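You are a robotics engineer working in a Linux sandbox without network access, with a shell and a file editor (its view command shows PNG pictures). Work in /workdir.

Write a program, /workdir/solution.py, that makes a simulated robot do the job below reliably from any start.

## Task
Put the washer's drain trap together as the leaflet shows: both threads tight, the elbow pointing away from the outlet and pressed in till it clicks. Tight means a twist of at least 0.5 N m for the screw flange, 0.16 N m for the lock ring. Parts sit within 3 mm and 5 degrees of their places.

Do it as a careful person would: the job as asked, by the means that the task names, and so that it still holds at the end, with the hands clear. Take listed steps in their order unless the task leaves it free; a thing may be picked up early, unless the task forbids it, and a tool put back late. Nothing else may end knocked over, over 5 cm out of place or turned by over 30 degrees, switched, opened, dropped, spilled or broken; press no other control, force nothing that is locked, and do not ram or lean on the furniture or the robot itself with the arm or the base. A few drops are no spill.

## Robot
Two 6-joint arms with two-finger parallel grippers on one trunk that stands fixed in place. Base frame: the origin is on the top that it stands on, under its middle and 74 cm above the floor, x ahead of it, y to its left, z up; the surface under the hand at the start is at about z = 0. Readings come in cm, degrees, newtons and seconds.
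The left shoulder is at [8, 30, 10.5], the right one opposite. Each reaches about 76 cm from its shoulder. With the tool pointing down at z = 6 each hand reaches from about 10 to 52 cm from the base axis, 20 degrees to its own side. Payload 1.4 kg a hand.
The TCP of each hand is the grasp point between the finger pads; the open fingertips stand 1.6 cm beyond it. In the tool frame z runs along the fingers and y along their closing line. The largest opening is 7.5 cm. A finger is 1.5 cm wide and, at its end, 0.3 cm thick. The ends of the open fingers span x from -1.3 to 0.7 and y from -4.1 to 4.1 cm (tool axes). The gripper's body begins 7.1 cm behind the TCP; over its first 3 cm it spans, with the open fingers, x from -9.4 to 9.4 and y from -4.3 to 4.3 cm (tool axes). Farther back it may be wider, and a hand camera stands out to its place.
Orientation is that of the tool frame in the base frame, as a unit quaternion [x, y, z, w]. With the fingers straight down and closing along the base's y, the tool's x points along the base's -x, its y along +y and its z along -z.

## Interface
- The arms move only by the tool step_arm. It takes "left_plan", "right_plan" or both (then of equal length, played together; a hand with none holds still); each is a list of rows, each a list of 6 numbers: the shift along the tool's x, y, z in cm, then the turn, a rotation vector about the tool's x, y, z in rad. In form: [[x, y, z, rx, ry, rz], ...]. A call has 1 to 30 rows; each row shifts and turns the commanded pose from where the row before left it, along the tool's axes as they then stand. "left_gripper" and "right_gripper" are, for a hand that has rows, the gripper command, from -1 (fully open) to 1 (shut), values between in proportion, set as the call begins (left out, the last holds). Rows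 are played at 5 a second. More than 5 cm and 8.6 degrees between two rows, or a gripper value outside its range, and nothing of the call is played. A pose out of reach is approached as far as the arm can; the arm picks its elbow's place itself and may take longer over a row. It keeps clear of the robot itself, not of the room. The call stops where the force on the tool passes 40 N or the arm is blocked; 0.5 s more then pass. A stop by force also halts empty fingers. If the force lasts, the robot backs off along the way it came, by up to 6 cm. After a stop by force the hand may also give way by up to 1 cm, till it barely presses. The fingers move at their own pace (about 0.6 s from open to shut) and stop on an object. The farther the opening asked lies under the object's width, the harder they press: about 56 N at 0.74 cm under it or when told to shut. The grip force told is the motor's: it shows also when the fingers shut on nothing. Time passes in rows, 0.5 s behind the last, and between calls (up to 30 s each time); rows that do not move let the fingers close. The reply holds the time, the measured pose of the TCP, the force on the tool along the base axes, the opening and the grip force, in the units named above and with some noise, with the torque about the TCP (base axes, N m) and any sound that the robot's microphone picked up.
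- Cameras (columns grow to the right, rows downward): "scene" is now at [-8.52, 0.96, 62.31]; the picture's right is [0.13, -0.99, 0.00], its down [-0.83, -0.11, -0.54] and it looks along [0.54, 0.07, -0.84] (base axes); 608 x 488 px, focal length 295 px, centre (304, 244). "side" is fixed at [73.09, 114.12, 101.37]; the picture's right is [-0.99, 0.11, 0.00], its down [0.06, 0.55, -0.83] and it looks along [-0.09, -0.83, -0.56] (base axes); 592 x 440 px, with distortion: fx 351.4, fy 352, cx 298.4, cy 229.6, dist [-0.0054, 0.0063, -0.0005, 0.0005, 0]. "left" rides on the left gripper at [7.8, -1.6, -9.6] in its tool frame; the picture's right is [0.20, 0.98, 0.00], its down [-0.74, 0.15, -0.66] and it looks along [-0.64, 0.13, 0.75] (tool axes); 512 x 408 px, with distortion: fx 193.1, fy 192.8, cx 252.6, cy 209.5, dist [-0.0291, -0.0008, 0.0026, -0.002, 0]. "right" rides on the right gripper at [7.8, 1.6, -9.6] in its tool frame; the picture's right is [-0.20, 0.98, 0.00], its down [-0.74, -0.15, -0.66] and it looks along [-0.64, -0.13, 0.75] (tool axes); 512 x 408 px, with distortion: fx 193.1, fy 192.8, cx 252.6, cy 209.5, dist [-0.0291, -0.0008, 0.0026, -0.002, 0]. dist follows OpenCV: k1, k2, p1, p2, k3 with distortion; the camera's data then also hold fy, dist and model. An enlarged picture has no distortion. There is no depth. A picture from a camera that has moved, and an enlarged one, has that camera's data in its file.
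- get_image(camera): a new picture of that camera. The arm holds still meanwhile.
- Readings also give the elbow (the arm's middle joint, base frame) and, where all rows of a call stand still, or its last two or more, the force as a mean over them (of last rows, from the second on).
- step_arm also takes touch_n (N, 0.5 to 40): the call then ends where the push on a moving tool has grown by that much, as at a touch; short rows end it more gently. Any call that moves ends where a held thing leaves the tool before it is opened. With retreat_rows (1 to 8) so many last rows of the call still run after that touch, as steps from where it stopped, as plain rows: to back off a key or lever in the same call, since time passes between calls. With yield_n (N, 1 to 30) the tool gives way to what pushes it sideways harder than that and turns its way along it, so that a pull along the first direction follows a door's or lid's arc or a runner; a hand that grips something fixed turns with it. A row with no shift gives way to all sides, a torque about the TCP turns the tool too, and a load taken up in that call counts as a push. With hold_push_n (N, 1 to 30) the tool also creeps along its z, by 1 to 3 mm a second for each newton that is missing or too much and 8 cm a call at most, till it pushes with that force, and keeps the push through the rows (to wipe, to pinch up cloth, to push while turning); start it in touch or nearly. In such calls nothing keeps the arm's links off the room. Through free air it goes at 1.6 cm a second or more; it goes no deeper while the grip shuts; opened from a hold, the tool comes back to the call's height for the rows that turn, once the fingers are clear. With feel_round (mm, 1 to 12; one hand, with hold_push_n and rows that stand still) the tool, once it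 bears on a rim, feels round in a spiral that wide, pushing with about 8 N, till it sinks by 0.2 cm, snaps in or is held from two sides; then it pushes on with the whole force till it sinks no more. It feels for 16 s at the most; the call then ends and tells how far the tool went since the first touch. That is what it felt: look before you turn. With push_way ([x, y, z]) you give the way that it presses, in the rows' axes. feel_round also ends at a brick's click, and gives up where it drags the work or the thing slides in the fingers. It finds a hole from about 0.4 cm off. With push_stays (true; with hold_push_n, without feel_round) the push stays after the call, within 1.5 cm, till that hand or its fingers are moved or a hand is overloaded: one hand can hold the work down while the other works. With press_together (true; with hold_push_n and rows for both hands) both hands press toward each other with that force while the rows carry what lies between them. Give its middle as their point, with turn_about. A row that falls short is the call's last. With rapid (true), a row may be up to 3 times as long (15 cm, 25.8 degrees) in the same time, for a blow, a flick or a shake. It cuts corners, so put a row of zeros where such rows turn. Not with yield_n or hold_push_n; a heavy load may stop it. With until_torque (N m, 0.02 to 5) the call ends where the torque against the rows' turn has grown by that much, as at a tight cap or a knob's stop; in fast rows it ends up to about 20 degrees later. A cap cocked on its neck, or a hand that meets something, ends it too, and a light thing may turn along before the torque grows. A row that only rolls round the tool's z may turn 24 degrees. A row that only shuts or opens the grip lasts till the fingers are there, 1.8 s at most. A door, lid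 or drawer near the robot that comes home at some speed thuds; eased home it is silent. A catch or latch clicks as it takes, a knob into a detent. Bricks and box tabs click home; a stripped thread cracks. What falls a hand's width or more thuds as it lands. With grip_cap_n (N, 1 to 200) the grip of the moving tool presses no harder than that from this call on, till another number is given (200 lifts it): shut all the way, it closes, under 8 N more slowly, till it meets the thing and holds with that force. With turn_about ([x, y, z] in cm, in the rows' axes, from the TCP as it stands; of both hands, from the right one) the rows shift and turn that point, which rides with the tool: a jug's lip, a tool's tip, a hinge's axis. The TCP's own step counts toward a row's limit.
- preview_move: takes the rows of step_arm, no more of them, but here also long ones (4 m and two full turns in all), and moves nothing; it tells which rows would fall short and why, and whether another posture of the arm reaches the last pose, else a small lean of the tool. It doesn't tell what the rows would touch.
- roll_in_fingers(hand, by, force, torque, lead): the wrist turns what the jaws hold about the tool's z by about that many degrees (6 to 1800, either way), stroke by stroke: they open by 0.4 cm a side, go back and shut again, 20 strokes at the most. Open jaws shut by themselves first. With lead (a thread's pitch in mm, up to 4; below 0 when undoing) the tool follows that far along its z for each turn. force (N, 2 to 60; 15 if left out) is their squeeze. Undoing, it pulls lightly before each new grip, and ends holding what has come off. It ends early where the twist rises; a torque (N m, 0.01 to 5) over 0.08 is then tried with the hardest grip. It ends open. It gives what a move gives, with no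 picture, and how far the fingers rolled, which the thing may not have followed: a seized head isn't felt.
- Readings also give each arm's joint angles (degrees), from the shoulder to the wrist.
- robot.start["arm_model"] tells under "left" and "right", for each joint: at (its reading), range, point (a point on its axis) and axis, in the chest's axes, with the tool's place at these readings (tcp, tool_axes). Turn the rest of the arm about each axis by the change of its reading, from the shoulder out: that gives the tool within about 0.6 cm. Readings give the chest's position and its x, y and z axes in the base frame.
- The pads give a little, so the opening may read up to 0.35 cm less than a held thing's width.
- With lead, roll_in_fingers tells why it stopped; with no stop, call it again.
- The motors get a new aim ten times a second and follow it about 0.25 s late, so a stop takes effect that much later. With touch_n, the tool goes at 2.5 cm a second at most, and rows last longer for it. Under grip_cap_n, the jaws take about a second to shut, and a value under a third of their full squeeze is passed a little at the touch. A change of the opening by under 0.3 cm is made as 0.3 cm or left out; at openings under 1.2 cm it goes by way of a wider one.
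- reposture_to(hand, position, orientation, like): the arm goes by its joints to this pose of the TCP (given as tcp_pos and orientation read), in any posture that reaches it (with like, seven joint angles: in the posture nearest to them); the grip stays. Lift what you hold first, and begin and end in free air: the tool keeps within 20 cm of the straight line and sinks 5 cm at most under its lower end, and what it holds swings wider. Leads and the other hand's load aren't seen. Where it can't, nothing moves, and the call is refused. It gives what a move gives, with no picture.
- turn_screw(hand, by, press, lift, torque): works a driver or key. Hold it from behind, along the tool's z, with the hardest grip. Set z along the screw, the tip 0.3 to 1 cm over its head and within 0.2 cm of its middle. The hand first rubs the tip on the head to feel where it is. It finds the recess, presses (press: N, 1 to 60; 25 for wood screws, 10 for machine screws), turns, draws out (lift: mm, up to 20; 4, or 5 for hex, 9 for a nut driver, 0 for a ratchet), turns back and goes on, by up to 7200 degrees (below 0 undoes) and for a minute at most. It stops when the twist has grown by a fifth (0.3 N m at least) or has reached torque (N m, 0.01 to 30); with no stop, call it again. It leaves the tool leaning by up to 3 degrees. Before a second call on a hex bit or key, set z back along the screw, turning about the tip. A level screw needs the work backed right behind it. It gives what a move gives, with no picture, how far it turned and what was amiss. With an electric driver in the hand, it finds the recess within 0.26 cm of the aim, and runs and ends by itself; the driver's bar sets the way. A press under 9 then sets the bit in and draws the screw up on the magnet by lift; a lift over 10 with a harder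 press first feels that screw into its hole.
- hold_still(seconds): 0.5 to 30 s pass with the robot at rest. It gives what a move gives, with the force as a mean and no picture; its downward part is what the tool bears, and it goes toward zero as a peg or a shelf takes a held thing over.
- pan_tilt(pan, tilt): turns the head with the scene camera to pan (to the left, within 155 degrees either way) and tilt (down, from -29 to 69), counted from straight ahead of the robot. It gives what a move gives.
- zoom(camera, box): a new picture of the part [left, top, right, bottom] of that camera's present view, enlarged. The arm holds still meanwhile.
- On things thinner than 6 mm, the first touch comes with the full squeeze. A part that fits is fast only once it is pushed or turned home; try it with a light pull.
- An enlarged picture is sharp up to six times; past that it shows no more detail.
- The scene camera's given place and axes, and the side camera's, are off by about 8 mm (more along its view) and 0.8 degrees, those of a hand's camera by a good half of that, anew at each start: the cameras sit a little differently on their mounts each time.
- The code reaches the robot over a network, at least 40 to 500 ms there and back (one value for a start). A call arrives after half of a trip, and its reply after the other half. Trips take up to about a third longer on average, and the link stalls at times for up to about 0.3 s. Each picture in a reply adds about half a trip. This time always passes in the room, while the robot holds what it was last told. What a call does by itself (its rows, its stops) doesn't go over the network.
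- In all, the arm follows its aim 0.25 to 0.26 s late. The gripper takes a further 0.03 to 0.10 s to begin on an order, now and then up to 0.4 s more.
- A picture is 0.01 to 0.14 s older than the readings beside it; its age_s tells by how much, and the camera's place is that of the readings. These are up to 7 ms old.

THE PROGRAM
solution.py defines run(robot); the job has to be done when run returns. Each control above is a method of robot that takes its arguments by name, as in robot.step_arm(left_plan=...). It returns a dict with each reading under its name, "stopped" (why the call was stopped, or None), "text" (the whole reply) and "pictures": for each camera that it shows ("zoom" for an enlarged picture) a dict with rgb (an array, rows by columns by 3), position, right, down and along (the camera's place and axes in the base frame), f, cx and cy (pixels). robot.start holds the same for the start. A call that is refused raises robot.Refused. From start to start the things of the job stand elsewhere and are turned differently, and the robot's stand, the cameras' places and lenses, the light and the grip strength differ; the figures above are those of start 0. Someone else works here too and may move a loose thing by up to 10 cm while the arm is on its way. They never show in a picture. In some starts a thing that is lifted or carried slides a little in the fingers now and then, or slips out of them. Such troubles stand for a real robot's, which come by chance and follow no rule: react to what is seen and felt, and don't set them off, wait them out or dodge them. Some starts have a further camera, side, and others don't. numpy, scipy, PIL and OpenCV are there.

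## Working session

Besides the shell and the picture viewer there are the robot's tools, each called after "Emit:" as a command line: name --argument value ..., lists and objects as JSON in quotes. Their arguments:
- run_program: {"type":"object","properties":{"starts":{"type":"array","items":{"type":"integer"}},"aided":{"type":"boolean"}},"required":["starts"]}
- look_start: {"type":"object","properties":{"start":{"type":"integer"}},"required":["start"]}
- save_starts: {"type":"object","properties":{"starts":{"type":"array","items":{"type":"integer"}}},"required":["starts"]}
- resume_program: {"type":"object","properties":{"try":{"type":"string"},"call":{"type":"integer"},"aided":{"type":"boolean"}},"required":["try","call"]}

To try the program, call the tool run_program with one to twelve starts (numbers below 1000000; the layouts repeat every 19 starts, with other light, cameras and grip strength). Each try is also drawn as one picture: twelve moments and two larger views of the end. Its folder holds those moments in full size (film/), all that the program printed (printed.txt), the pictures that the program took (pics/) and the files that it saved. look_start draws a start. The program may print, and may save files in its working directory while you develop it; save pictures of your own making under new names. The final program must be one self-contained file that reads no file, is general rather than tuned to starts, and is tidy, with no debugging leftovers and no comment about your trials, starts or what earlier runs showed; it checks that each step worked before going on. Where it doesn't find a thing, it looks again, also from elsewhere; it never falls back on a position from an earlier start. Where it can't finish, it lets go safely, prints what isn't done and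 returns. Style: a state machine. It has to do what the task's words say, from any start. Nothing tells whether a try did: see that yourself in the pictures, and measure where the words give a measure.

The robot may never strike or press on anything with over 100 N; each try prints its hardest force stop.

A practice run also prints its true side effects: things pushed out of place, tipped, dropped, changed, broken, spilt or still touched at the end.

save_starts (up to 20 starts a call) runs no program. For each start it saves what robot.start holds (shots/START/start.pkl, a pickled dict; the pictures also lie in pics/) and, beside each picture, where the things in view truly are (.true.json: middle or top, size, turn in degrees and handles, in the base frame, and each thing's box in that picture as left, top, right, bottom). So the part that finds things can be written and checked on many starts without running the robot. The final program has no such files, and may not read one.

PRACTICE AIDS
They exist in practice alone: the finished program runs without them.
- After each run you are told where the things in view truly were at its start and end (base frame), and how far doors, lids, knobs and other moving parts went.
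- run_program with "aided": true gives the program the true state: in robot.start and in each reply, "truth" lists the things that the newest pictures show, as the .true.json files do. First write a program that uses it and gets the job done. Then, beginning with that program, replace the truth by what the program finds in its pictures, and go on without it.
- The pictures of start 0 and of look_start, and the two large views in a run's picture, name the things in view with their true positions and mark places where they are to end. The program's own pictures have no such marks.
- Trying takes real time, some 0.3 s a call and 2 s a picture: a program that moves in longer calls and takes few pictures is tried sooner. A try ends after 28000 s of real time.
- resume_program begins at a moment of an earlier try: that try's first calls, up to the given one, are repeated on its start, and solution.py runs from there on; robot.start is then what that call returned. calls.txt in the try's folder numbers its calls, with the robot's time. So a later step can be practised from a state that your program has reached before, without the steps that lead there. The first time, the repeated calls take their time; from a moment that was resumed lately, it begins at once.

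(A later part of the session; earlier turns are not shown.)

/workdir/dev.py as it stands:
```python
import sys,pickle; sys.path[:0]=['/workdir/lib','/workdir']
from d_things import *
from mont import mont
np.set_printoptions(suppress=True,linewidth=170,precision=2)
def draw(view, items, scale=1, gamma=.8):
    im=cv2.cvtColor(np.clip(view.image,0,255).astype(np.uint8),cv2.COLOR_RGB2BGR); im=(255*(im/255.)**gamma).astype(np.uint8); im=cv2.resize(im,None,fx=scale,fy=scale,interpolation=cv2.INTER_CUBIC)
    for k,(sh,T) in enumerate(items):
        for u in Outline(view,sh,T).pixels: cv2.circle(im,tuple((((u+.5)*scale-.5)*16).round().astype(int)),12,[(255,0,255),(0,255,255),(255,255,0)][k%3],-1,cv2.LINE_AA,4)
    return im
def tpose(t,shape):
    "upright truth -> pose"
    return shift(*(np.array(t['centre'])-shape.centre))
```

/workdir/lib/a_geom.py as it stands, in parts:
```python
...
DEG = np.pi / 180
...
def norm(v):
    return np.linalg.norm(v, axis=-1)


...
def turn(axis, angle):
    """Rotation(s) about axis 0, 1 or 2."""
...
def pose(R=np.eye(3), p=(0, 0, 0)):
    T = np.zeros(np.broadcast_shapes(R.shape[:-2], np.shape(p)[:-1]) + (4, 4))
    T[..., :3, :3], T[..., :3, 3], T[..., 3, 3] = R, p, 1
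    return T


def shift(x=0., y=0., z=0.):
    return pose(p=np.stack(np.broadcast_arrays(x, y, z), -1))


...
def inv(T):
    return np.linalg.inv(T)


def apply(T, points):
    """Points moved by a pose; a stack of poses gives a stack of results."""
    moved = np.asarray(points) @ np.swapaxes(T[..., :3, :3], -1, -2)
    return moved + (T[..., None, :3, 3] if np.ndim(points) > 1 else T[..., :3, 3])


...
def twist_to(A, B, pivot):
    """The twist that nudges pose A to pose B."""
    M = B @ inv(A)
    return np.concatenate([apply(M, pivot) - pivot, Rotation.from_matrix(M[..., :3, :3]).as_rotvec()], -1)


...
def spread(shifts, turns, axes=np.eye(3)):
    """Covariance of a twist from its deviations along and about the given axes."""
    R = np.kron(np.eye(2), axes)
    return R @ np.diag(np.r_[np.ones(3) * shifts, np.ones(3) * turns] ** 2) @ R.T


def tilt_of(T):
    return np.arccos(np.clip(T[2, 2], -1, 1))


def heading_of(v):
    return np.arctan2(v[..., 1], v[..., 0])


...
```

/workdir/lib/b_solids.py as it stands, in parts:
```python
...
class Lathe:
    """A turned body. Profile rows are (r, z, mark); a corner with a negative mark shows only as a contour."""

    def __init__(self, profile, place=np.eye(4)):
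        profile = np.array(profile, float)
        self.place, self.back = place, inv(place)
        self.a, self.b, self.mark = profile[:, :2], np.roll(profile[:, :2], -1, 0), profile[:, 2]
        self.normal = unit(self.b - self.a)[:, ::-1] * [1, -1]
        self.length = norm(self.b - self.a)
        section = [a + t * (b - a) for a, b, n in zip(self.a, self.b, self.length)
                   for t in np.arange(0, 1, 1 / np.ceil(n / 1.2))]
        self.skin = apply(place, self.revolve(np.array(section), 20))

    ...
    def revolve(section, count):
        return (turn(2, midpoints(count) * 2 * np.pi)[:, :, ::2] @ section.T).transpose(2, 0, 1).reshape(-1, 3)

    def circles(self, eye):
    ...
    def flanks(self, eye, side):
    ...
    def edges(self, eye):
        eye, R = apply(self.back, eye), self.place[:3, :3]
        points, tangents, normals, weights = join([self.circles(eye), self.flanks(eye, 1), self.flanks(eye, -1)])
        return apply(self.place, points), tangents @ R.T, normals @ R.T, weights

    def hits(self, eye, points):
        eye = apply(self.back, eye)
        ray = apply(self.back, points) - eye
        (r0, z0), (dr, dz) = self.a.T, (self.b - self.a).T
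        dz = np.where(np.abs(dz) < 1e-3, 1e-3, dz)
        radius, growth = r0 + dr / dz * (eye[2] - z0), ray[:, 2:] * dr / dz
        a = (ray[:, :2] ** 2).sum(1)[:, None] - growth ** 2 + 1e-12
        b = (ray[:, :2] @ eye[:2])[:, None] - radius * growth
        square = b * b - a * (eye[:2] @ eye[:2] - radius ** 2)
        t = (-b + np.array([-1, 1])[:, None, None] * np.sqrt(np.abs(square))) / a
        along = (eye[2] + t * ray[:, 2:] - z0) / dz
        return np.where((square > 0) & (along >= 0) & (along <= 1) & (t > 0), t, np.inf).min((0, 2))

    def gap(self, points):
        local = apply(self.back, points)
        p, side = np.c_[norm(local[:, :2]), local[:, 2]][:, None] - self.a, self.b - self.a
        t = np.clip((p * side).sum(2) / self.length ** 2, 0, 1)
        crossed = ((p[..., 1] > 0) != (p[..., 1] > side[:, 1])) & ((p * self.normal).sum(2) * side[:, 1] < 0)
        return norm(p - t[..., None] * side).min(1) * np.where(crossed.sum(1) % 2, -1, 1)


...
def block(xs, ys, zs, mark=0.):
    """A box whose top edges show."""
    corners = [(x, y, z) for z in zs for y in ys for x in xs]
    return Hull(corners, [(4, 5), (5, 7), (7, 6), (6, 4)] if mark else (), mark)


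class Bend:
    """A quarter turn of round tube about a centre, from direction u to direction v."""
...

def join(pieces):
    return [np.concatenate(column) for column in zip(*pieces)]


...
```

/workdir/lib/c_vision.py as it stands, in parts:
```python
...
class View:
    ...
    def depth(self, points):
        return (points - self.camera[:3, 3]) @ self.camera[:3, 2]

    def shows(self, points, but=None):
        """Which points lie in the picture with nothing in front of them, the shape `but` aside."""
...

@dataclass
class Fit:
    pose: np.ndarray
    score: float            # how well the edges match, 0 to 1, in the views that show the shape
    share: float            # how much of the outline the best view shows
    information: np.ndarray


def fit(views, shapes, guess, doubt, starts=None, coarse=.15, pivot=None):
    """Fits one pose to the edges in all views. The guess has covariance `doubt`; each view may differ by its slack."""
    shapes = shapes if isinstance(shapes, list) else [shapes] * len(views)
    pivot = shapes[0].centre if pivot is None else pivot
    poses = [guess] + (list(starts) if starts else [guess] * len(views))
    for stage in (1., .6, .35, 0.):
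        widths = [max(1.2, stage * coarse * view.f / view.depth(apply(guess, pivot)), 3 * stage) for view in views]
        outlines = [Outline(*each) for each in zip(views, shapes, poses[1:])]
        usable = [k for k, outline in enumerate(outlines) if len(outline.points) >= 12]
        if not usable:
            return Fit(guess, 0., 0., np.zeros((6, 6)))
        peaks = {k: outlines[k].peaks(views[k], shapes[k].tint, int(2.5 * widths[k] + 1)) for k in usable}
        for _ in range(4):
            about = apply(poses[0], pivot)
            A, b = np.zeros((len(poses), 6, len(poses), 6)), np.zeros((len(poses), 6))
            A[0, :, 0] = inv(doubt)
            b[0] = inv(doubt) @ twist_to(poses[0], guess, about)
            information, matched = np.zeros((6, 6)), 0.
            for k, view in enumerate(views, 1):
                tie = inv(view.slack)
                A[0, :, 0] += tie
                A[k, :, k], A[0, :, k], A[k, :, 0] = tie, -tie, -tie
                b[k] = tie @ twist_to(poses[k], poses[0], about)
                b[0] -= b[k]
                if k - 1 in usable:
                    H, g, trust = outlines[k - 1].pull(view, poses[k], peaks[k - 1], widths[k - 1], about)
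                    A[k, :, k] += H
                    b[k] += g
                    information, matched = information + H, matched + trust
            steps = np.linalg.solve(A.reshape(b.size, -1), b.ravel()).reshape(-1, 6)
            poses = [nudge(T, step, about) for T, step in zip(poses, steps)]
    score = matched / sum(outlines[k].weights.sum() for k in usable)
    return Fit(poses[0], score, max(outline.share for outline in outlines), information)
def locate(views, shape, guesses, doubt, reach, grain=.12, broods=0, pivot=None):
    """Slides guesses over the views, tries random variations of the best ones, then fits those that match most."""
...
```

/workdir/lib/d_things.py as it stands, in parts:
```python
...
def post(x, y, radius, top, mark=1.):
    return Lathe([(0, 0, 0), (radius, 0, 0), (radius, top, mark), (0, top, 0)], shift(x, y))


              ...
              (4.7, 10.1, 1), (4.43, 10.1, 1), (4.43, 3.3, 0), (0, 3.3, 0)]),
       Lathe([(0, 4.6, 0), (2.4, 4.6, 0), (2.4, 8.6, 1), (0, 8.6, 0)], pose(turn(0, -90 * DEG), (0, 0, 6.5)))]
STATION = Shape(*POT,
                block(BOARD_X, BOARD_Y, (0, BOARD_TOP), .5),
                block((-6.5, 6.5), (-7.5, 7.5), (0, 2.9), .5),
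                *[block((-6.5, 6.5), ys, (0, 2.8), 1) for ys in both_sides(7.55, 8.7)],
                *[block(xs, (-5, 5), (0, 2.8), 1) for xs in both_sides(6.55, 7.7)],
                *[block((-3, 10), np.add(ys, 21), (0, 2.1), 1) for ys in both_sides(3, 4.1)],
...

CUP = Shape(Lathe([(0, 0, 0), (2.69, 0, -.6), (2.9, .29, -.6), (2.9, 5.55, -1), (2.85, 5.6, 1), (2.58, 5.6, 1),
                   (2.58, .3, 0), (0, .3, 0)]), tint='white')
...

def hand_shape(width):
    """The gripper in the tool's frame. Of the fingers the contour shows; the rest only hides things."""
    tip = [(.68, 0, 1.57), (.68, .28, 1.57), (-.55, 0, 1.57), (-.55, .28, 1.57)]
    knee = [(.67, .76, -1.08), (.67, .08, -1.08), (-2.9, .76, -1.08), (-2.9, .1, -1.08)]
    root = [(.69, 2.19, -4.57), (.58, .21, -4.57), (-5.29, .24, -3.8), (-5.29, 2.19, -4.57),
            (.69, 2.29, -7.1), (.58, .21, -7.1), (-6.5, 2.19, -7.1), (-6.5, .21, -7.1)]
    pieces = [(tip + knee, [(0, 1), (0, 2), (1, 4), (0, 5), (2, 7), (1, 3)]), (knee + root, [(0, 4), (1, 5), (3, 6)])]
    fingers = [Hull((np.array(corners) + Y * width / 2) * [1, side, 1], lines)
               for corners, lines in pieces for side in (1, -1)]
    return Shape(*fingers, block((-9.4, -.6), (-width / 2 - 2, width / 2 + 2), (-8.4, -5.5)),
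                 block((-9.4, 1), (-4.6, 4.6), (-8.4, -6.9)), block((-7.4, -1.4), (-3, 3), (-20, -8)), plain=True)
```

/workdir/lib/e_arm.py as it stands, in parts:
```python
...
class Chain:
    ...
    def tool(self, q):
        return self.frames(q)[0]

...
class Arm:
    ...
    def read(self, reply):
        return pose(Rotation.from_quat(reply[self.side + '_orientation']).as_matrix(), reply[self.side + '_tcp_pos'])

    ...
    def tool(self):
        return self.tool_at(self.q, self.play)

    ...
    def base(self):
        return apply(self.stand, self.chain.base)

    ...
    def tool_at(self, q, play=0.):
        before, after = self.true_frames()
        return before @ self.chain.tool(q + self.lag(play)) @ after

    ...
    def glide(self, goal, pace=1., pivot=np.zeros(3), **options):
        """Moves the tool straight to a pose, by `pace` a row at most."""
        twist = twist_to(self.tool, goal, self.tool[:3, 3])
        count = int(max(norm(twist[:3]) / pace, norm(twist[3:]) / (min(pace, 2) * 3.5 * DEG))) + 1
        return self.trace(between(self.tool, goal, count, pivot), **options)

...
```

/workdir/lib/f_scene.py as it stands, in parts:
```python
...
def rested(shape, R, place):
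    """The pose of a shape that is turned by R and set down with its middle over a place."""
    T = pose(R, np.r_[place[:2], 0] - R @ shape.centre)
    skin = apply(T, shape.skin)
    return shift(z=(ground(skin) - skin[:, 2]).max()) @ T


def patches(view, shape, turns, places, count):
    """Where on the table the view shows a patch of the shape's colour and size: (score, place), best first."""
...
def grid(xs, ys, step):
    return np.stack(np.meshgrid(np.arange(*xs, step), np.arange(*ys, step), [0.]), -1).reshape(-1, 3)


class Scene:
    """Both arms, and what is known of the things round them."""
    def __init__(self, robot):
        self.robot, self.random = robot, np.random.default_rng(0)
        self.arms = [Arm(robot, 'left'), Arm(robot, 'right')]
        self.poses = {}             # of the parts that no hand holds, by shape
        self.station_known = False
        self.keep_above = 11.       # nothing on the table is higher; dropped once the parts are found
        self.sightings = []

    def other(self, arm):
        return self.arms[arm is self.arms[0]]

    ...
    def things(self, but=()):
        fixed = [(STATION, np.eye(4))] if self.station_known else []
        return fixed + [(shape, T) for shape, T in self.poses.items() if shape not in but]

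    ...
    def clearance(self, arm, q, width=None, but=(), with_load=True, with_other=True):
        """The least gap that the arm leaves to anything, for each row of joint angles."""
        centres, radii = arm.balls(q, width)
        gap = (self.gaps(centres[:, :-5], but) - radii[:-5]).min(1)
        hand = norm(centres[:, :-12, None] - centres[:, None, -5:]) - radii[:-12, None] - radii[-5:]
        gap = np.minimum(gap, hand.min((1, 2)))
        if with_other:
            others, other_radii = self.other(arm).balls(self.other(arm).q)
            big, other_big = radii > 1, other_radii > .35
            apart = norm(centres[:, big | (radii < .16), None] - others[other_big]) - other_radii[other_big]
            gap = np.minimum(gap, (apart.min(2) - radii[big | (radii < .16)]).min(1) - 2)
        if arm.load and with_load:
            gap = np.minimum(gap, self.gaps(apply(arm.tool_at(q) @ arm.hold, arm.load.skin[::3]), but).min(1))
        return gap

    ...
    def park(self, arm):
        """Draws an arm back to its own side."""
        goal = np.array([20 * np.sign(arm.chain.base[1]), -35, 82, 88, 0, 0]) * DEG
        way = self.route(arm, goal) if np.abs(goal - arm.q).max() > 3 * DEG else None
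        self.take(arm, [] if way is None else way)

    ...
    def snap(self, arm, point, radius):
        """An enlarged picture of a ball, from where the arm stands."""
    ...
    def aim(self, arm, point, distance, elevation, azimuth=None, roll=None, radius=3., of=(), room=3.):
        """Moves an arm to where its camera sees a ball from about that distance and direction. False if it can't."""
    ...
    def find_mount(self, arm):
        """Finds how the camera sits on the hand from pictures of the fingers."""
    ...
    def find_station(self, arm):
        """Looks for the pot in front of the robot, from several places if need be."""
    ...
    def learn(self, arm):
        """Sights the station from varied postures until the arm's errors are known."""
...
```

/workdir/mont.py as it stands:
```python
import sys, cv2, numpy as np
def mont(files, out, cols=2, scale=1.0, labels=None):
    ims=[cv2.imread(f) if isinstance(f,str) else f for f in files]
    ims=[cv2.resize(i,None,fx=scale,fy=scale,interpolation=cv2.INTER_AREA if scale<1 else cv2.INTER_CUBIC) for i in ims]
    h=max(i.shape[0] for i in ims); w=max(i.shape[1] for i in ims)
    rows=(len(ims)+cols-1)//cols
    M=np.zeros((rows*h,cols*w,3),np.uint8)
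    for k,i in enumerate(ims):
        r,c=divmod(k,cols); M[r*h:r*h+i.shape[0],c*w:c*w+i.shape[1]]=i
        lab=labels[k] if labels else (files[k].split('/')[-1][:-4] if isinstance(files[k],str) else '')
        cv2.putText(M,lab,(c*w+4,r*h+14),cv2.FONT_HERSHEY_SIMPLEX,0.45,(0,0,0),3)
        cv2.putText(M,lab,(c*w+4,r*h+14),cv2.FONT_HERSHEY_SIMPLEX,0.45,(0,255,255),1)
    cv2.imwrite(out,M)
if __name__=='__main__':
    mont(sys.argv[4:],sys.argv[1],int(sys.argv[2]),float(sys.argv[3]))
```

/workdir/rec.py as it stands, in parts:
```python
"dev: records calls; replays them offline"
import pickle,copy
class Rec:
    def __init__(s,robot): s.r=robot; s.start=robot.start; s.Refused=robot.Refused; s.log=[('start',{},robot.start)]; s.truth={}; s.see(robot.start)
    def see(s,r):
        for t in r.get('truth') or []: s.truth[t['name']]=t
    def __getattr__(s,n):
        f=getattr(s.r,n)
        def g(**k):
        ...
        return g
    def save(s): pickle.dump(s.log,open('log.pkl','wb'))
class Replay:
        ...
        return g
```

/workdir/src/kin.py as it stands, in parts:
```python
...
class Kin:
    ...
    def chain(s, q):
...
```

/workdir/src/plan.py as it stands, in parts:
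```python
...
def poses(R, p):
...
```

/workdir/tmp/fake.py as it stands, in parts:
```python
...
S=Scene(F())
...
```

```bash
cd /workdir; python3 - <<'E'
s=open('lib/b_solids.py').read()
s=s.replace('''def join(pieces):''','''class Placed:
    """A shape at a pose, as a solid of a larger shape."""

    def __init__(self, shape, place):
        self.shape, self.place, self.back, self.skin = shape, place, inv(place), apply(place, shape.skin)

    def edges(self, eye):
        points, tangents, normals, weights = self.shape.edges(apply(self.back, eye))
        R = self.place[:3, :3]
        return apply(self.place, points), tangents @ R.T, normals @ R.T, weights

    def hits(self, eye, points):
        return self.shape.hits(apply(self.back, eye), apply(self.back, points))

    def gap(self, points):
        return self.shape.gap(apply(self.back, points))


def join(pieces):''')
# Lathe without own placement
s=s.replace("def __init__(self, profile, place=np.eye(4)):","def __init__(self, profile):").replace("        self.place, self.back = place, inv(place)\n        self.a,","        self.a,")
s=s.replace("self.skin = apply(place, self.revolve(np.array(section), 20))","self.skin = self.revolve(np.array(section), 20)")
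s=s.replace('''        eye, R = apply(self.back, eye), self.place[:3, :3]
        points, tangents, normals, weights = join([self.circles(eye), self.flanks(eye, 1), self.flanks(eye, -1)])
        return apply(self.place, points), tangents @ R.T, normals @ R.T, weights
''','''        return join([self.circles(eye), self.flanks(eye, 1), self.flanks(eye, -1)])
''').replace('''        eye = apply(self.back, eye)
        ray = apply(self.back, points) - eye
''','''        ray = points - eye
''').replace('''        local = apply(self.back, points)
        p, side = np.c_[norm(local[:, :2]), local[:, 2]][:, None]''','''        p, side = np.c_[norm(points[:, :2]), points[:, 2]][:, None]''').replace("A shape at a pose, as a solid of a larger shape.","A solid or a shape at a pose.")
open('lib/b_solids.py','w').write(s)
s=open('lib/d_things.py').read()
s=s.replace("return Lathe([(0, 0, 0), (radius, 0, 0), (radius, top, mark), (0, top, 0)], shift(x, y))","return Placed(Lathe([(0, 0, 0), (radius, 0, 0), (radius, top, mark), (0, top, 0)]), shift(x, y))")
s=s.replace("Lathe([(0, 4.6, 0), (2.4, 4.6, 0), (2.4, 8.6, 1), (0, 8.6, 0)], pose(turn(0, -90 * DEG), (0, 0, 6.5)))]","Placed(Lathe([(0, 4.6, 0), (2.4, 4.6, 0), (2.4, 8.6, 1), (0, 8.6, 0)]), pose(turn(0, -90 * DEG), (0, 0, 6.5)))]")
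a=s.index("CUP = Shape"); b=s.index("def hand_shape")
s=s[:a]+'''
@dataclass
class Grip:
    """A round stretch that the fingers may take across its axis, the z of `frame`."""
    frame: np.ndarray
    width: float
    depth: float            # how far the fingertips reach past the frame's origin
    aside: float = 0.       # from the axis to the middle of a wall that is pinched


class Part(Shape):
    """A part of the trap. Its frame is upright when it is built in, with the origin under its axis."""

    def __init__(self, name, *solids, rests, grip, force, entry, seat, **looks):
        super().__init__(*solids, **looks)
        self.name, self.grip, self.force = name, grip, force
        self.entry, self.seat = entry, seat     # heights at which it first meets the others, and is home
        self.rests = [turn(0, tilt * DEG) for tilt in rests]

    def turns(self, step):
        """The ways it may lie on the table, `step` apart in heading."""
        symmetric = len(self.solids) < 3
        return [turn(2, heading) @ R for R in self.rests
                for heading in ([0.] if symmetric and abs(R[2, 2]) > .99 else np.arange(0, 2 * np.pi, step))]


CUP = Part('cup',
           Lathe([(0, 0, 0), (2.69, 0, -.6), (2.9, .29, -.6), (2.9, 5.55, -1), (2.85, 5.6, 1), (2.58, 5.6, 1),
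                  (2.58, .3, 0), (0, .3, 0)]),
           tint='white', rests=(0, 90, 180), grip=Grip(shift(z=4.9), 5.8, .8), force=15, entry=10.1, seat=3.3)
GASKET = Part('gasket',
              Lathe([(4.96, 0, -1), (5.63, 0, -1), (5.7, .07, -1), (5.7, .53, -1), (5.63, .6, -1), (4.96, .6, -1),
                     (4.89, .53, -1), (4.89, .07, -1)]),
              tint='black', plain=True, rests=(0,), grip=Grip(shift(z=.45), .8, .25, 5.3), force=20, entry=10.1, seat=9.8)
FLANGE = Part('flange',
              Lathe([(2.01, 0, 0), (4.3, 0, .6), (4.3, 1.25, 0), (5.8, 1.25, 1), (5.8, 1.56, -1), (5.72, 1.64, 1),
                     (2.77, 1.64, 0), (2.77, 3.6, 0), (2.49, 3.6, 0), (2.49, 4.7, -1), (2.39, 4.8, 1), (2.01, 4.8, 1)]),
              tint='cream', rests=(0, 180, 136), grip=Grip(shift(z=3.), 5.5, .7), force=40, entry=10.1, seat=9.15)
PIPE = Part('pipe',
            Lathe([(1.62, 0, 0), (1.87, 0, -.6), (1.97, .1, -.6), (1.97, 8.57, 0), (2.4, 8.57, 1), (2.4, 9.34, -1),
                   (2.34, 9.4, 1), (2.04, 9.4, 1), (2.04, 9.06, 0), (1.75, 9.06, -1), (1.62, 8.85, 1)]),
            tint='blue', rests=(0, 87, 180), grip=Grip(shift(z=9.), 4.8, .45), force=20, entry=13.95, seat=5.4)
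BASKET = Part('basket',
              Lathe([(0, 0, 0), (1.24, 0, .6), (1.6, 3.4, 0), (1.95, 3.4, 1), (1.95, 3.7, 1), (1.28, 3.7, 1),
                     (1.28, .3, 0), (0, .3, 0)]),
              block((-.5, .5), (-.5, .5), (.3, 5.3)),
              tint='green', rests=(0, 79, 135), grip=Grip(shift(z=3.55), 3.9, .35), force=12, entry=14.8, seat=11.)
RING = Part('lock ring',
            Lathe([(2.5, 0, 0), (2.97, .08, -.4), (2.97, 1.64, 0), (2.94, 1.64, 0), (2.36, 3.4, 1), (1.95, 3.4, 1),
                   (1.95, 2.4, .5), (2.5, 2.4, 0)]),
            tint='orange', rests=(0, 90, 180), grip=Grip(shift(z=1.3), 5.9, .6), force=25, entry=16.3, seat=12.8)
BUSH = Part('bush',
            Lathe([(1.48, 0, -.5), (1.71, 0, -.6), (1.81, .1, -.6), (1.81, 1.45, 0), (2.3, 1.45, -1), (2.3, 2.12, -1),
                   (2.22, 2.2, 1), (1.65, 2.2, -1), (1.48, 2., 1)]),
            tint='black', rests=(0, 71, 180), grip=Grip(shift(z=1.9), 4.6, .35), force=12, entry=16.2, seat=14.75)
HOSE_LEG = pose(turn(1, 90 * DEG), (0, 0, 4.54))
ELBOW = Part('elbow',
             Lathe([(1.1, 0, 1), (1.34, 0, -1), (1.44, .1, -1), (1.44, 2, 0), (1.8, 2, 1), (1.8, 2.53, 1),
                    (1.56, 2.53, 0), (1.56, 3.3, 0), (1.1, 3.3, 0)]),
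             Bend((1.24, 0, 3.3), -X, Z, 1.24, 1.56),
             Placed(Lathe([(1.15, 1.24, 0), (1.56, 1.24, 0), (1.56, 3.8, 0), (1.55, 3.8, 0), (1.42, 4.6, 0),
                           (1.55, 4.6, .7), (1.42, 5.3, 0), (1.55, 5.3, .7), (1.42, 6, 1), (1.15, 6, 1)]), HOSE_LEG),
             tint='grey', rests=(0, 97, -97), grip=Grip(HOSE_LEG @ shift(z=3.2), 3.12, .55), force=30, entry=16.95,
             seat=14.95)
PARTS = [CUP, GASKET, FLANGE, PIPE, BASKET, RING, BUSH, ELBOW]


'''+s[b:]
open('lib/d_things.py','w').write(s)
s=open('lib/f_scene.py').read()
s=s.replace("        self.sightings = []\n","        self.sightings, self.built = [], []\n")
s+='''
    # -- finding parts

    def survey(self, rounds=3):
        """Finds all loose parts on the table, looking from more places while one is missing."""
        loose = [part for part in PARTS if part not in self.built and all(arm.load is not part for arm in self.arms)]
        for part in loose:
            self.poses.pop(part, None)
        self.keep_above = 11.
        looks = [[(-18, 10, 70), (-2, 21, 70), (-15, 25, 65)], [(-22, 0, 55), (0, 12, 45), (-6, 30, 50)],
                 [(-26, 14, 60), (8, 0, 75), (-12, 36, 60), (6, 30, 70)]]
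        for spots in looks[:rounds]:
            views = []
            for arm in self.arms:
                self.park(self.other(arm))
                for x, y, elevation in spots:
                    spot = np.array([x, y * np.sign(arm.chain.base[1]), 0.])
                    if self.aim(arm, spot, 33, elevation * DEG, radius=10, of=[STATION] + PARTS):
                        views.append(self.snap(arm, spot, 17))
            for part in sorted(loose, key=lambda part: -part.radius):
                found = None if part in self.poses else self.search(part, views)
                if found:
                    self.poses[part] = found.pose
            if all(part in self.poses for part in loose):
                break
        self.keep_above = 0.

    def search(self, part, views):
        """The best match of a part in views of the table, or None."""
        places = grid((-36, 16), (-46, 46), 1.)
        places = places[self.gaps_to_things(places + Z * 3.5) > 1]
        seen = sorted((patch for view in views for patch in patches(view, part, part.turns(np.pi / 3), places, 2)),
                      key=lambda patch: -patch[0])
        fits = []
        while seen and len(fits) < 4 and not any(found.score > .75 for found in fits):
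            place = seen[0][1]
            seen = [patch for patch in seen if norm(patch[1] - place) > 3]
            probes = place + part.radius * np.r_[np.eye(3), -np.eye(3)[:2]] + Z * 2
            near = sorted(views, key=lambda view: view.depth(place) / view.f - view.shows(probes).sum())[:2]
            near = [view for view in near if view.shows(probes).sum() >= 3]
            guesses = [rested(part, R, place) for R in part.turns(np.pi / 8)]
            if near:
                fits.append(locate(near, part, guesses, spread([1.5, 1.5, .4], 8 * DEG), 2.5, .15, 2))
        return max((found for found in fits if found.score > .45), key=lambda found: found.score, default=None)

    def gaps_to_things(self, points):
        return np.min([shape.gap(apply(inv(T), points)) for shape, T in self.things()], 0)
'''
s=s.replace("apply(arm.tool_at(q) @ arm.hold, arm.load.skin[::3])","apply(arm.tool_at(q) @ arm.hold, arm.load.skin[::3])")
open('lib/f_scene.py','w').write(s)
E
cat >> rec.py <<'E'
def names():
    import d_things,f_scene
    return {k:v for m in (d_things,f_scene) for k,v in vars(m).items() if isinstance(v,d_things.Shape)}
def dump(obj,path,robot=None):
    N={id(v):k for k,v in names().items()}; N[id(robot)]='robot'
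    class P(pickle.Pickler):
        def persistent_id(s,o): return N.get(id(o)) if o is not None else None
    with open(path,'wb') as f: P(f).dump(obj)
def load(path,robot=None):
    N=names(); N['robot']=robot
    class U(pickle.Unpickler):
        def persistent_load(s,k): return N[k]
    return U(open(path,'rb')).load()
TRUE={'cup':'water seal cup','gasket':'flange gasket','flange':'screw flange','pipe':'odour pipe','basket':'lint basket','lock ring':'lock ring','bush':'rubber bush','elbow':'hose elbow'}
E
cat > solution.py <<'E'
import os; os.environ['OMP_NUM_THREADS']='1'
import sys,pickle,time; sys.path[:0]=['/workdir/lib','/workdir']
from f_scene import *
import rec
np.set_printoptions(suppress=True,linewidth=170,precision=2)
def run(robot):
    robot=rec.Rec(robot); S=Scene(robot); t=time.process_time(); out=open('out.txt','w')
    try:
        for a in S.arms:
            a.glide(pose(turn(1,-15*DEG)@a.tool[:3,:3],a.tool[:3,3]+[-3,0,7]),2.)
        for a in S.arms: print(S.find_mount(a),twist_to(a.given_mount,a.mount,a.mount[:3,3])*[1,1,1,57,57,57],file=out)
        S.park(S.arms[1]); S.find_station(S.arms[0])
        for a in S.arms: S.learn(a); S.park(a)
        for a in S.arms: print(a.errors[:6]/DEG,a.errors[6:12]/DEG,a.errors[12:15],a.cast,file=out)
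        print(len(S.sightings),inv(a.stand)[:2,3],heading_of(a.stand[:3,0])/DEG,time.process_time()-t,file=out)
        rec.dump((len(robot.log)-1,S),'cal.pkl',robot)
        S.survey(); rec.dump((len(robot.log)-1,S),'survey.pkl',robot)
    finally: robot.save()
E
sed -i 's/^def tpose.*/def tpose(t,shape):/' dev.py; OMP_NUM_THREADS=1 python3 tmp/fake.py | tail -1
```

```text
True 0.06647467613220215 [-13.59  -3.66  69.46  92.8   31.7  -34.  ]
```

Emit:
run_program --starts '[0,3,8,12,15,6]' --aided true

```text
start 0: the program ran to its end; ended at 95 s after 57 calls; force stops 0; side effects: none; picture: runs/010_start0/film.png
truly, at the start (base frame, cm): water seal cup middle [44.9, -10.6, 3.7], turned 0.0 degrees; flange gasket middle [40.0, 28.0, 2.4], turned -90.0 degrees; odour pipe middle [40.5, -20.3, 5.6], turned -37.0 degrees; lint basket middle [25.0, 19.5, 3.6], turned -90.0 degrees; rubber bush middle [13.9, 19.7, 1.1], turned -38.0 degrees; screw flange middle [28.5, -15.8, 3.3], turned -90.0 degrees; lock ring middle [21.9, 32.3, 2.6], turned -96.0 degrees; hose elbow middle [16.3, 5.0, 1.7], turned 36.0 degrees; yellow t-shirt middle [35.0, -48.1, 0.2], its own corners (two of the hem, then the upper outer ends) [[51.7, -25.0, 0.2], [18.4, -25.0, 0.2], [9.8, -59.6, 0.3], [60.2, -59.6, 0.3]], the middle of its top edge [35.0, -68.4, 0.2], 100% lying open; trap pot middle [36.5, 7.6, 5.5], turned -90.0 degrees; trap board middle [34.5, 7.0, 1.5], turned -90.0 degrees; trap leaflet middle [62.7, 10.8, 13.3], turned -94.0 degrees
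truly, at the end (base frame, cm): water seal cup middle [44.9, -10.6, 3.7], turned 0.0 degrees; flange gasket middle [40.0, 28.0, 2.4], turned -90.0 degrees; odour pipe middle [40.5, -20.3, 5.6], turned -37.0 degrees; lint basket middle [25.0, 19.5, 3.6], turned -90.0 degrees; rubber bush middle [13.9, 19.7, 1.1], turned -38.0 degrees; screw flange middle [28.5, -15.8, 3.3], turned -90.0 degrees; lock ring middle [21.9, 32.3, 2.6], turned -96.0 degrees; hose elbow middle [16.3, 5.0, 1.7], turned 36.0 degrees; yellow t-shirt middle [35.0, -48.1, 0.2], its own corners (two of the hem, then the upper outer ends) [[51.7, -25.0, 0.2], [18.4, -25.0, 0.2], [9.8, -59.6, 0.3], [60.2, -59.6, 0.3]], the middle of its top edge [35.0, -68.4, 0.2], 100% lying open; trap board middle [34.5, 7.0, 1.5], turned -90.0 degrees; trap pot middle [36.5, 7.6, 5.5], turned -90.0 degrees

start 3: the program ran to its end; ended at 206 s after 88 calls; force stops 0; side effects: none; picture: runs/010_start3/film.png
truly, at the start (base frame, cm): water seal cup middle [44.7, -8.7, 3.7], turned 51.0 degrees; flange gasket middle [40.0, 28.0, 2.4], turned -90.0 degrees; odour pipe middle [32.4, -8.1, 5.6], turned 96.0 degrees; lint basket middle [15.8, 18.5, 1.8], turned -94.0 degrees; rubber bush middle [18.2, 8.7, 1.1], turned 106.0 degrees; screw flange middle [20.0, -15.7, 3.2], turned 116.0 degrees; lock ring middle [19.7, 34.7, 2.3], turned 161.0 degrees; hose elbow middle [15.2, -0.5, 1.7], turned 28.0 degrees; yellow t-shirt middle [35.0, -48.1, 0.2], its own corners (two of the hem, then the upper outer ends) [[51.7, -25.0, 0.2], [18.4, -25.0, 0.2], [9.8, -59.6, 0.3], [60.2, -59.6, 0.3]], the middle of its top edge [35.0, -68.4, 0.2], 100% lying open; trap pot middle [36.5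, 7.6, 5.5], turned -90.0 degrees; trap board middle [34.5, 7.0, 1.5], turned -90.0 degrees; trap leaflet middle [61.7, 14.8, 13.3], turned -90.0 degrees
truly, at the end (base frame, cm): water seal cup middle [44.7, -8.7, 3.7], turned 51.0 degrees; flange gasket middle [40.0, 28.0, 2.4], turned -90.0 degrees; odour pipe middle [32.4, -8.1, 5.6], turned 96.0 degrees; lint basket middle [15.8, 18.5, 1.8], turned -94.0 degrees; rubber bush middle [18.2, 8.7, 1.1], turned 106.0 degrees; screw flange middle [20.0, -15.7, 3.2], turned 116.0 degrees; lock ring middle [19.7, 34.7, 2.3], turned 161.0 degrees; hose elbow middle [15.2, -0.5, 1.7], turned 28.0 degrees; yellow t-shirt middle [35.0, -48.1, 0.2], its own corners (two of the hem, then the upper outer ends) [[51.7, -25.0, 0.2], [18.4, -25.0, 0.2], [9.8, -59.6, 0.3], [60.2, -59.6, 0.3]], the middle of its top edge [35.0, -68.4, 0.2], 100% lying open; trap pot middle [36.5, 7.6, 5.5], turned -90.0 degrees; trap board middle [34.5, 7.0, 1.5], turned -90.0 degrees

start 8: the program ran to its end; ended at 142 s after 71 calls; force stops 0; side effects: none; picture: runs/010_start8/film.png
truly, at the start (base frame, cm): water seal cup middle [45.8, -24.0, 3.7], turned 98.0 degrees; flange gasket middle [40.0, 18.0, 2.4], turned -90.0 degrees; odour pipe middle [32.9, -25.1, 5.6], turned 78.0 degrees; lint basket middle [10.3, 8.7, 2.7], turned 48.0 degrees; rubber bush middle [20.2, 0.6, 1.7], turned -112.0 degrees; screw flange middle [19.7, -26.3, 3.1], turned -156.0 degrees; lock ring middle [28.0, 23.7, 2.6], turned 41.0 degrees; hose elbow middle [24.5, -10.2, 3.9], turned -90.0 degrees; trap pot middle [36.5, -2.4, 5.5], turned -90.0 degrees; trap board middle [34.5, -3.0, 1.5], turned -90.0 degrees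; yellow t-shirt middle [35.0, -58.1, 0.2], its own corners (two of the hem, then the upper outer ends) [[51.7, -35.0, 0.2], [18.4, -35.0, 0.2], [9.8, -69.6, 0.3], [60.2, -69.6, 0.3]], the middle of its top edge [35.0, -78.4, 0.2], 100% lying open; trap leaflet middle [61.5, 2.6, 13.3], turned -92.0 degrees
truly, at the end (base frame, cm): water seal cup middle [45.8, -24.0, 3.7], turned 98.0 degrees; flange gasket middle [40.0, 18.0, 2.4], turned -90.0 degrees; odour pipe middle [32.9, -25.1, 5.6], turned 78.0 degrees; lint basket middle [10.3, 8.7, 2.7], turned 48.0 degrees; rubber bush middle [20.2, 0.6, 1.7], turned -112.0 degrees; screw flange middle [19.7, -26.3, 3.1], turned -156.0 degrees; lock ring middle [28.0, 23.7, 2.6], turned 41.0 degrees; hose elbow middle [24.5, -10.2, 3.9], turned -90.0 degrees; yellow t-shirt middle [35.0, -58.1, 0.2], its own corners (two of the hem, then the upper outer ends) [[51.7, -35.0, 0.2], [18.4, -35.0, 0.2], [9.8, -69.6, 0.3], [60.2, -69.6, 0.3]], the middle of its top edge [35.0, -78.4, 0.2], 100% lying open; trap pot middle [36.5, -2.4, 5.5], turned -90.0 degrees; trap board middle [34.5, -3.0, 1.5], turned -90.0 degrees

start 12: the program ran to its end; ended at 175 s after 86 calls; force stops 0; side effects: none; picture: runs/010_start12/film.png
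truly, at the start (base frame, cm): water seal cup middle [36.0, -21.2, 3.7], turned -75.0 degrees; flange gasket middle [35.0, 18.0, 2.4], turned -90.0 degrees; odour pipe middle [42.8, -30.2, 5.6], turned -32.0 degrees; lint basket middle [16.7, -0.1, 3.6], turned 34.0 degrees; rubber bush middle [7.8, 8.6, 1.1], turned -151.0 degrees; screw flange middle [23.5, -25.8, 3.3], turned -90.0 degrees; lock ring middle [15.0, 24.3, 2.4], turned -90.0 degrees; hose elbow middle [18.5, -13.1, 2.6], turned 141.0 degrees; trap pot middle [31.5, -2.4, 5.5], turned -90.0 degrees; trap board middle [29.5, -3.0, 1.5], turned -90.0 degrees; yellow t-shirt middle [30.0, -58.1, 0.2], its own corners (two of the hem, then the upper outer ends) [[46.7, -35.0, 0.2], [13.4, -35.0, 0.2], [4.8, -69.6, 0.3], [55.2, -69.6, 0.3]], the middle of its top edge [30.0, -78.4, 0.2], 100% lying open; trap leaflet middle [58.7, 0.7, 13.3], turned -85.0 degrees; airer arm middle [36.8, 24.9, -32.0], turned 0.0 degrees; clip-on peg middle [22.0, 28.4, -29.5], turned -180.0 degrees; clip-on peg middle [22.0, 32.2, -29.5], turned -180.0 degrees; clip-on peg middle [22.0, 36.0, -29.5], turned -180.0 degrees
truly, at the end (base frame, cm): water seal cup middle [36.0, -21.2, 3.7], turned -75.0 degrees; flange gasket middle [35.0, 18.0, 2.4], turned -90.0 degrees; odour pipe middle [42.8, -30.2, 5.6], turned -32.0 degrees; lint basket middle [16.7, -0.1, 3.6], turned 34.0 degrees; rubber bush middle [7.8, 8.6, 1.1], turned -151.0 degrees; screw flange middle [23.5, -25.8, 3.3], turned -90.0 degrees; lock ring middle [15.0, 24.3, 2.4], turned -90.0 degrees; hose elbow middle [18.5, -13.1, 2.6], turned 141.0 degrees; yellow t-shirt middle [30.0, -58.1, 0.2], its own corners (two of the hem, then the upper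 outer ends) [[46.7, -35.0, 0.2], [13.4, -35.0, 0.2], [4.8, -69.6, 0.3], [55.2, -69.6, 0.3]], the middle of its top edge [30.0, -78.4, 0.2], 100% lying open; trap pot middle [31.5, -2.4, 5.5], turned -90.0 degrees; trap board middle [29.5, -3.0, 1.5], turned -90.0 degrees; trap leaflet middle [58.7, 0.7, 13.3], turned -85.0 degrees

start 15: the program ran to its end; ended at 226 s after 87 calls; force stops 0; side effects: none; picture: runs/010_start15/film.png
truly, at the start (base frame, cm): water seal cup middle [42.5, -17.5, 3.7], turned -90.0 degrees; flange gasket middle [40.0, 18.0, 2.4], turned -90.0 degrees; odour pipe middle [47.0, -25.8, 5.6], turned 113.0 degrees; lint basket middle [12.1, 12.1, 2.7], turned 163.0 degrees; rubber bush middle [13.3, -1.6, 1.1], turned 34.0 degrees; screw flange middle [32.2, -21.5, 3.3], turned 177.0 degrees; lock ring middle [22.1, 17.6, 2.6], turned 155.0 degrees; hose elbow middle [19.5, -17.8, 2.3], turned -115.0 degrees; trap pot middle [36.5, -2.4, 5.5], turned -90.0 degrees; trap board middle [34.5, -3.0, 1.5], turned -90.0 degrees; yellow t-shirt middle [35.0, -58.1, 0.2], its own corners (two of the hem, then the upper outer ends) [[51.7, -35.0, 0.2], [18.4, -35.0, 0.2], [9.8, -69.6, 0.3], [60.2, -69.6, 0.3]], the middle of its top edge [35.0, -78.4, 0.2], 100% lying open; trap leaflet middle [65.6, -1.2, 13.3], turned -96.0 degrees
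truly, at the end (base frame, cm): water seal cup middle [42.5, -17.5, 3.7], turned -90.0 degrees; flange gasket middle [40.0, 18.0, 2.4], turned -90.0 degrees; odour pipe middle [47.0, -25.8, 5.6], turned 113.0 degrees; lint basket middle [12.1, 12.1, 2.7], turned 163.0 degrees; rubber bush middle [13.3, -1.6, 1.1], turned 34.0 degrees; screw flange middle [32.2, -21.5, 3.3], turned 177.0 degrees; lock ring middle [22.1, 17.6, 2.6], turned 155.0 degrees; hose elbow middle [19.5, -17.8, 2.3], turned -115.0 degrees; yellow t-shirt middle [35.0, -58.1, 0.2], its own corners (two of the hem, then the upper outer ends) [[51.7, -35.0, 0.2], [18.4, -35.0, 0.2], [9.8, -69.6, 0.3], [60.2, -69.6, 0.3]], the middle of its top edge [35.0, -78.4, 0.2], 100% lying open; trap pot middle [36.5, -2.4, 5.5], turned -90.0 degrees; trap board middle [34.5, -3.0, 1.5], turned -90.0 degrees

start 6: the program ran to its end; ended at 95 s after 58 calls; force stops 0; side effects: none; picture: runs/010_start6/film.png
truly, at the start (base frame, cm): water seal cup middle [45.4, -16.1, 3.7], turned 148.0 degrees; flange gasket middle [40.0, 18.0, 2.4], turned -90.0 degrees; odour pipe middle [40.0, -25.3, 5.6], turned -175.0 degrees; lint basket middle [17.3, 11.3, 2.7], turned 132.0 degrees; rubber bush middle [13.0, 1.5, 1.1], turned -40.0 degrees; screw flange middle [28.0, -23.9, 3.3], turned 66.0 degrees; lock ring middle [28.7, 21.6, 2.6], turned 45.0 degrees; hose elbow middle [15.9, -9.0, 1.7], turned 153.0 degrees; trap pot middle [36.5, -2.4, 5.5], turned -90.0 degrees; trap board middle [34.5, -3.0, 1.5], turned -90.0 degrees; yellow t-shirt middle [35.0, -58.1, 0.2], its own corners (two of the hem, then the upper outer ends) [[51.7, -35.0, 0.2], [18.4, -35.0, 0.2],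 [9.8, -69.6, 0.3], [60.2, -69.6, 0.3]], the middle of its top edge [35.0, -78.4, 0.2], 100% lying open; trap leaflet middle [64.2, -8.1, 13.3], turned -88.0 degrees; clothes tray middle [65.6, 7.2, -16.7], turned -90.0 degrees
truly, at the end (base frame, cm): water seal cup middle [45.4, -16.1, 3.7], turned 148.0 degrees; flange gasket middle [40.0, 18.0, 2.4], turned -90.0 degrees; odour pipe middle [40.0, -25.3, 5.6], turned -175.0 degrees; lint basket middle [17.3, 11.3, 2.7], turned 132.0 degrees; rubber bush middle [13.0, 1.5, 1.1], turned -40.0 degrees; screw flange middle [28.0, -23.9, 3.3], turned 66.0 degrees; lock ring middle [28.7, 21.6, 2.6], turned 45.0 degrees; hose elbow middle [15.9, -9.0, 1.7], turned 153.0 degrees; trap pot middle [36.5, -2.4, 5.5], turned -90.0 degrees; trap board middle [34.5, -3.0, 1.5], turned -90.0 degrees; yellow t-shirt middle [35.0, -58.1, 0.2], its own corners (two of the hem, then the upper outer ends) [[51.7, -35.0, 0.2], [18.4, -35.0, 0.2], [9.8, -69.6, 0.3], [60.2, -69.6, 0.3]], the middle of its top edge [35.0, -78.4, 0.2], 100% lying open
```

```bash
cd /workdir; cat > tmp/v1.py <<'E'
import sys; sys.path.insert(0,'/workdir')
from dev import *; from f_scene import *
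import rec
for st in (0,3,8,12,15,6):
    d=f'runs/010_start{st}/'; R=rec.Replay(d+'log.pkl'); R.i,S=rec.load(d+'cal.pkl',R); views=[]; snap=S.snap
    def s2(*a):
        v=snap(*a); views.append((R.i,a[0].side,v.camera,v.blockers,v.cast)); return v
    S.snap=s2
    _,S2=rec.load(d+'survey.pkl'); S.search=lambda p,vs: None
    try: S.survey()
    except Exception as e: pass
    rec.dump(views,d+'views.pkl')
    tr={}
    for e in R.log:
        for t in e[2].get('truth') or []: tr[t['name']]=t
    B=np.array(tr['trap board']['centre'])*[1,1,0]+[2,0,0]; pickle.dump((B,tr),open(d+'truth.pkl','wb'))
    print(st,len(views),open(d+'out.txt').read().split('\n')[-2])
    print('   ','; '.join(p.name+(' --' if p not in S2.poses else ' %.2f t%d/%d'%(norm(apply(S2.poses[p],p.centre)+B-tr[rec.TRUE[p.name]]['centre']),tilt_of(S2.poses[p])/DEG,tr[rec.TRUE[p.name]]['tilt'])) for p in PARTS))
E
OMP_NUM_THREADS=1 python3 tmp/v1.py
```

```text
0 6 15 [36.2   7.11] -0.4389795382145047 11.398426518
    cup 0.17 t0/0; gasket 0.12 t1/0; flange 0.14 t0/0; pipe 0.19 t3/0; basket 0.19 t0/0; lock ring 0.29 t0/0; bush 0.08 t2/0; elbow 0.10 t97/97
3 19 15 [37.48  6.85] 0.222058562352947 12.441077955
    cup 0.15 t179/0; gasket 0.22 t0/0; flange 0.18 t10/11; pipe 0.25 t1/0; basket 0.30 t79/80; lock ring --; bush 0.09 t1/0; elbow 0.05 t97/97
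8 12 15 [36.83 -2.22] -1.785258547202809 11.031000372
    cup 0.30 t0/0; gasket 0.13 t0/0; flange 0.12 t10/10; pipe 0.11 t1/0; basket 0.08 t1/0; lock ring 0.13 t1/0; bush 0.27 t11/27; elbow 0.18 t2/3
12 18 15 [32.01 -3.11] 0.5576140088519755 11.24574804
    cup 0.16 t179/0; gasket 0.13 t1/0; flange 0.19 t0/0; pipe 0.21 t2/0; basket 0.21 t0/0; lock ring --; bush 0.13 t0/0; elbow 0.28 t97/97
15 19 15 [37.44 -3.23] 0.1428995776553255 12.055585583
    cup 0.13 t0/0; gasket 0.15 t0/0; flange 0.20 t0/0; pipe 0.19 t0/0; basket 0.35 t1/0; lock ring 0.21 t5/0; bush 0.19 t0/0; elbow --
6 6 15 [37.56 -3.17] 0.08554368579434034 11.701742013999999
    cup 54.77 t91/0; gasket 0.07 t0/0; flange 0.23 t0/0; pipe 0.33 t1/0; basket 0.18 t1/0; lock ring 0.06 t2/0; bush 0.34 t1/0; elbow 0.21 t97/97
```

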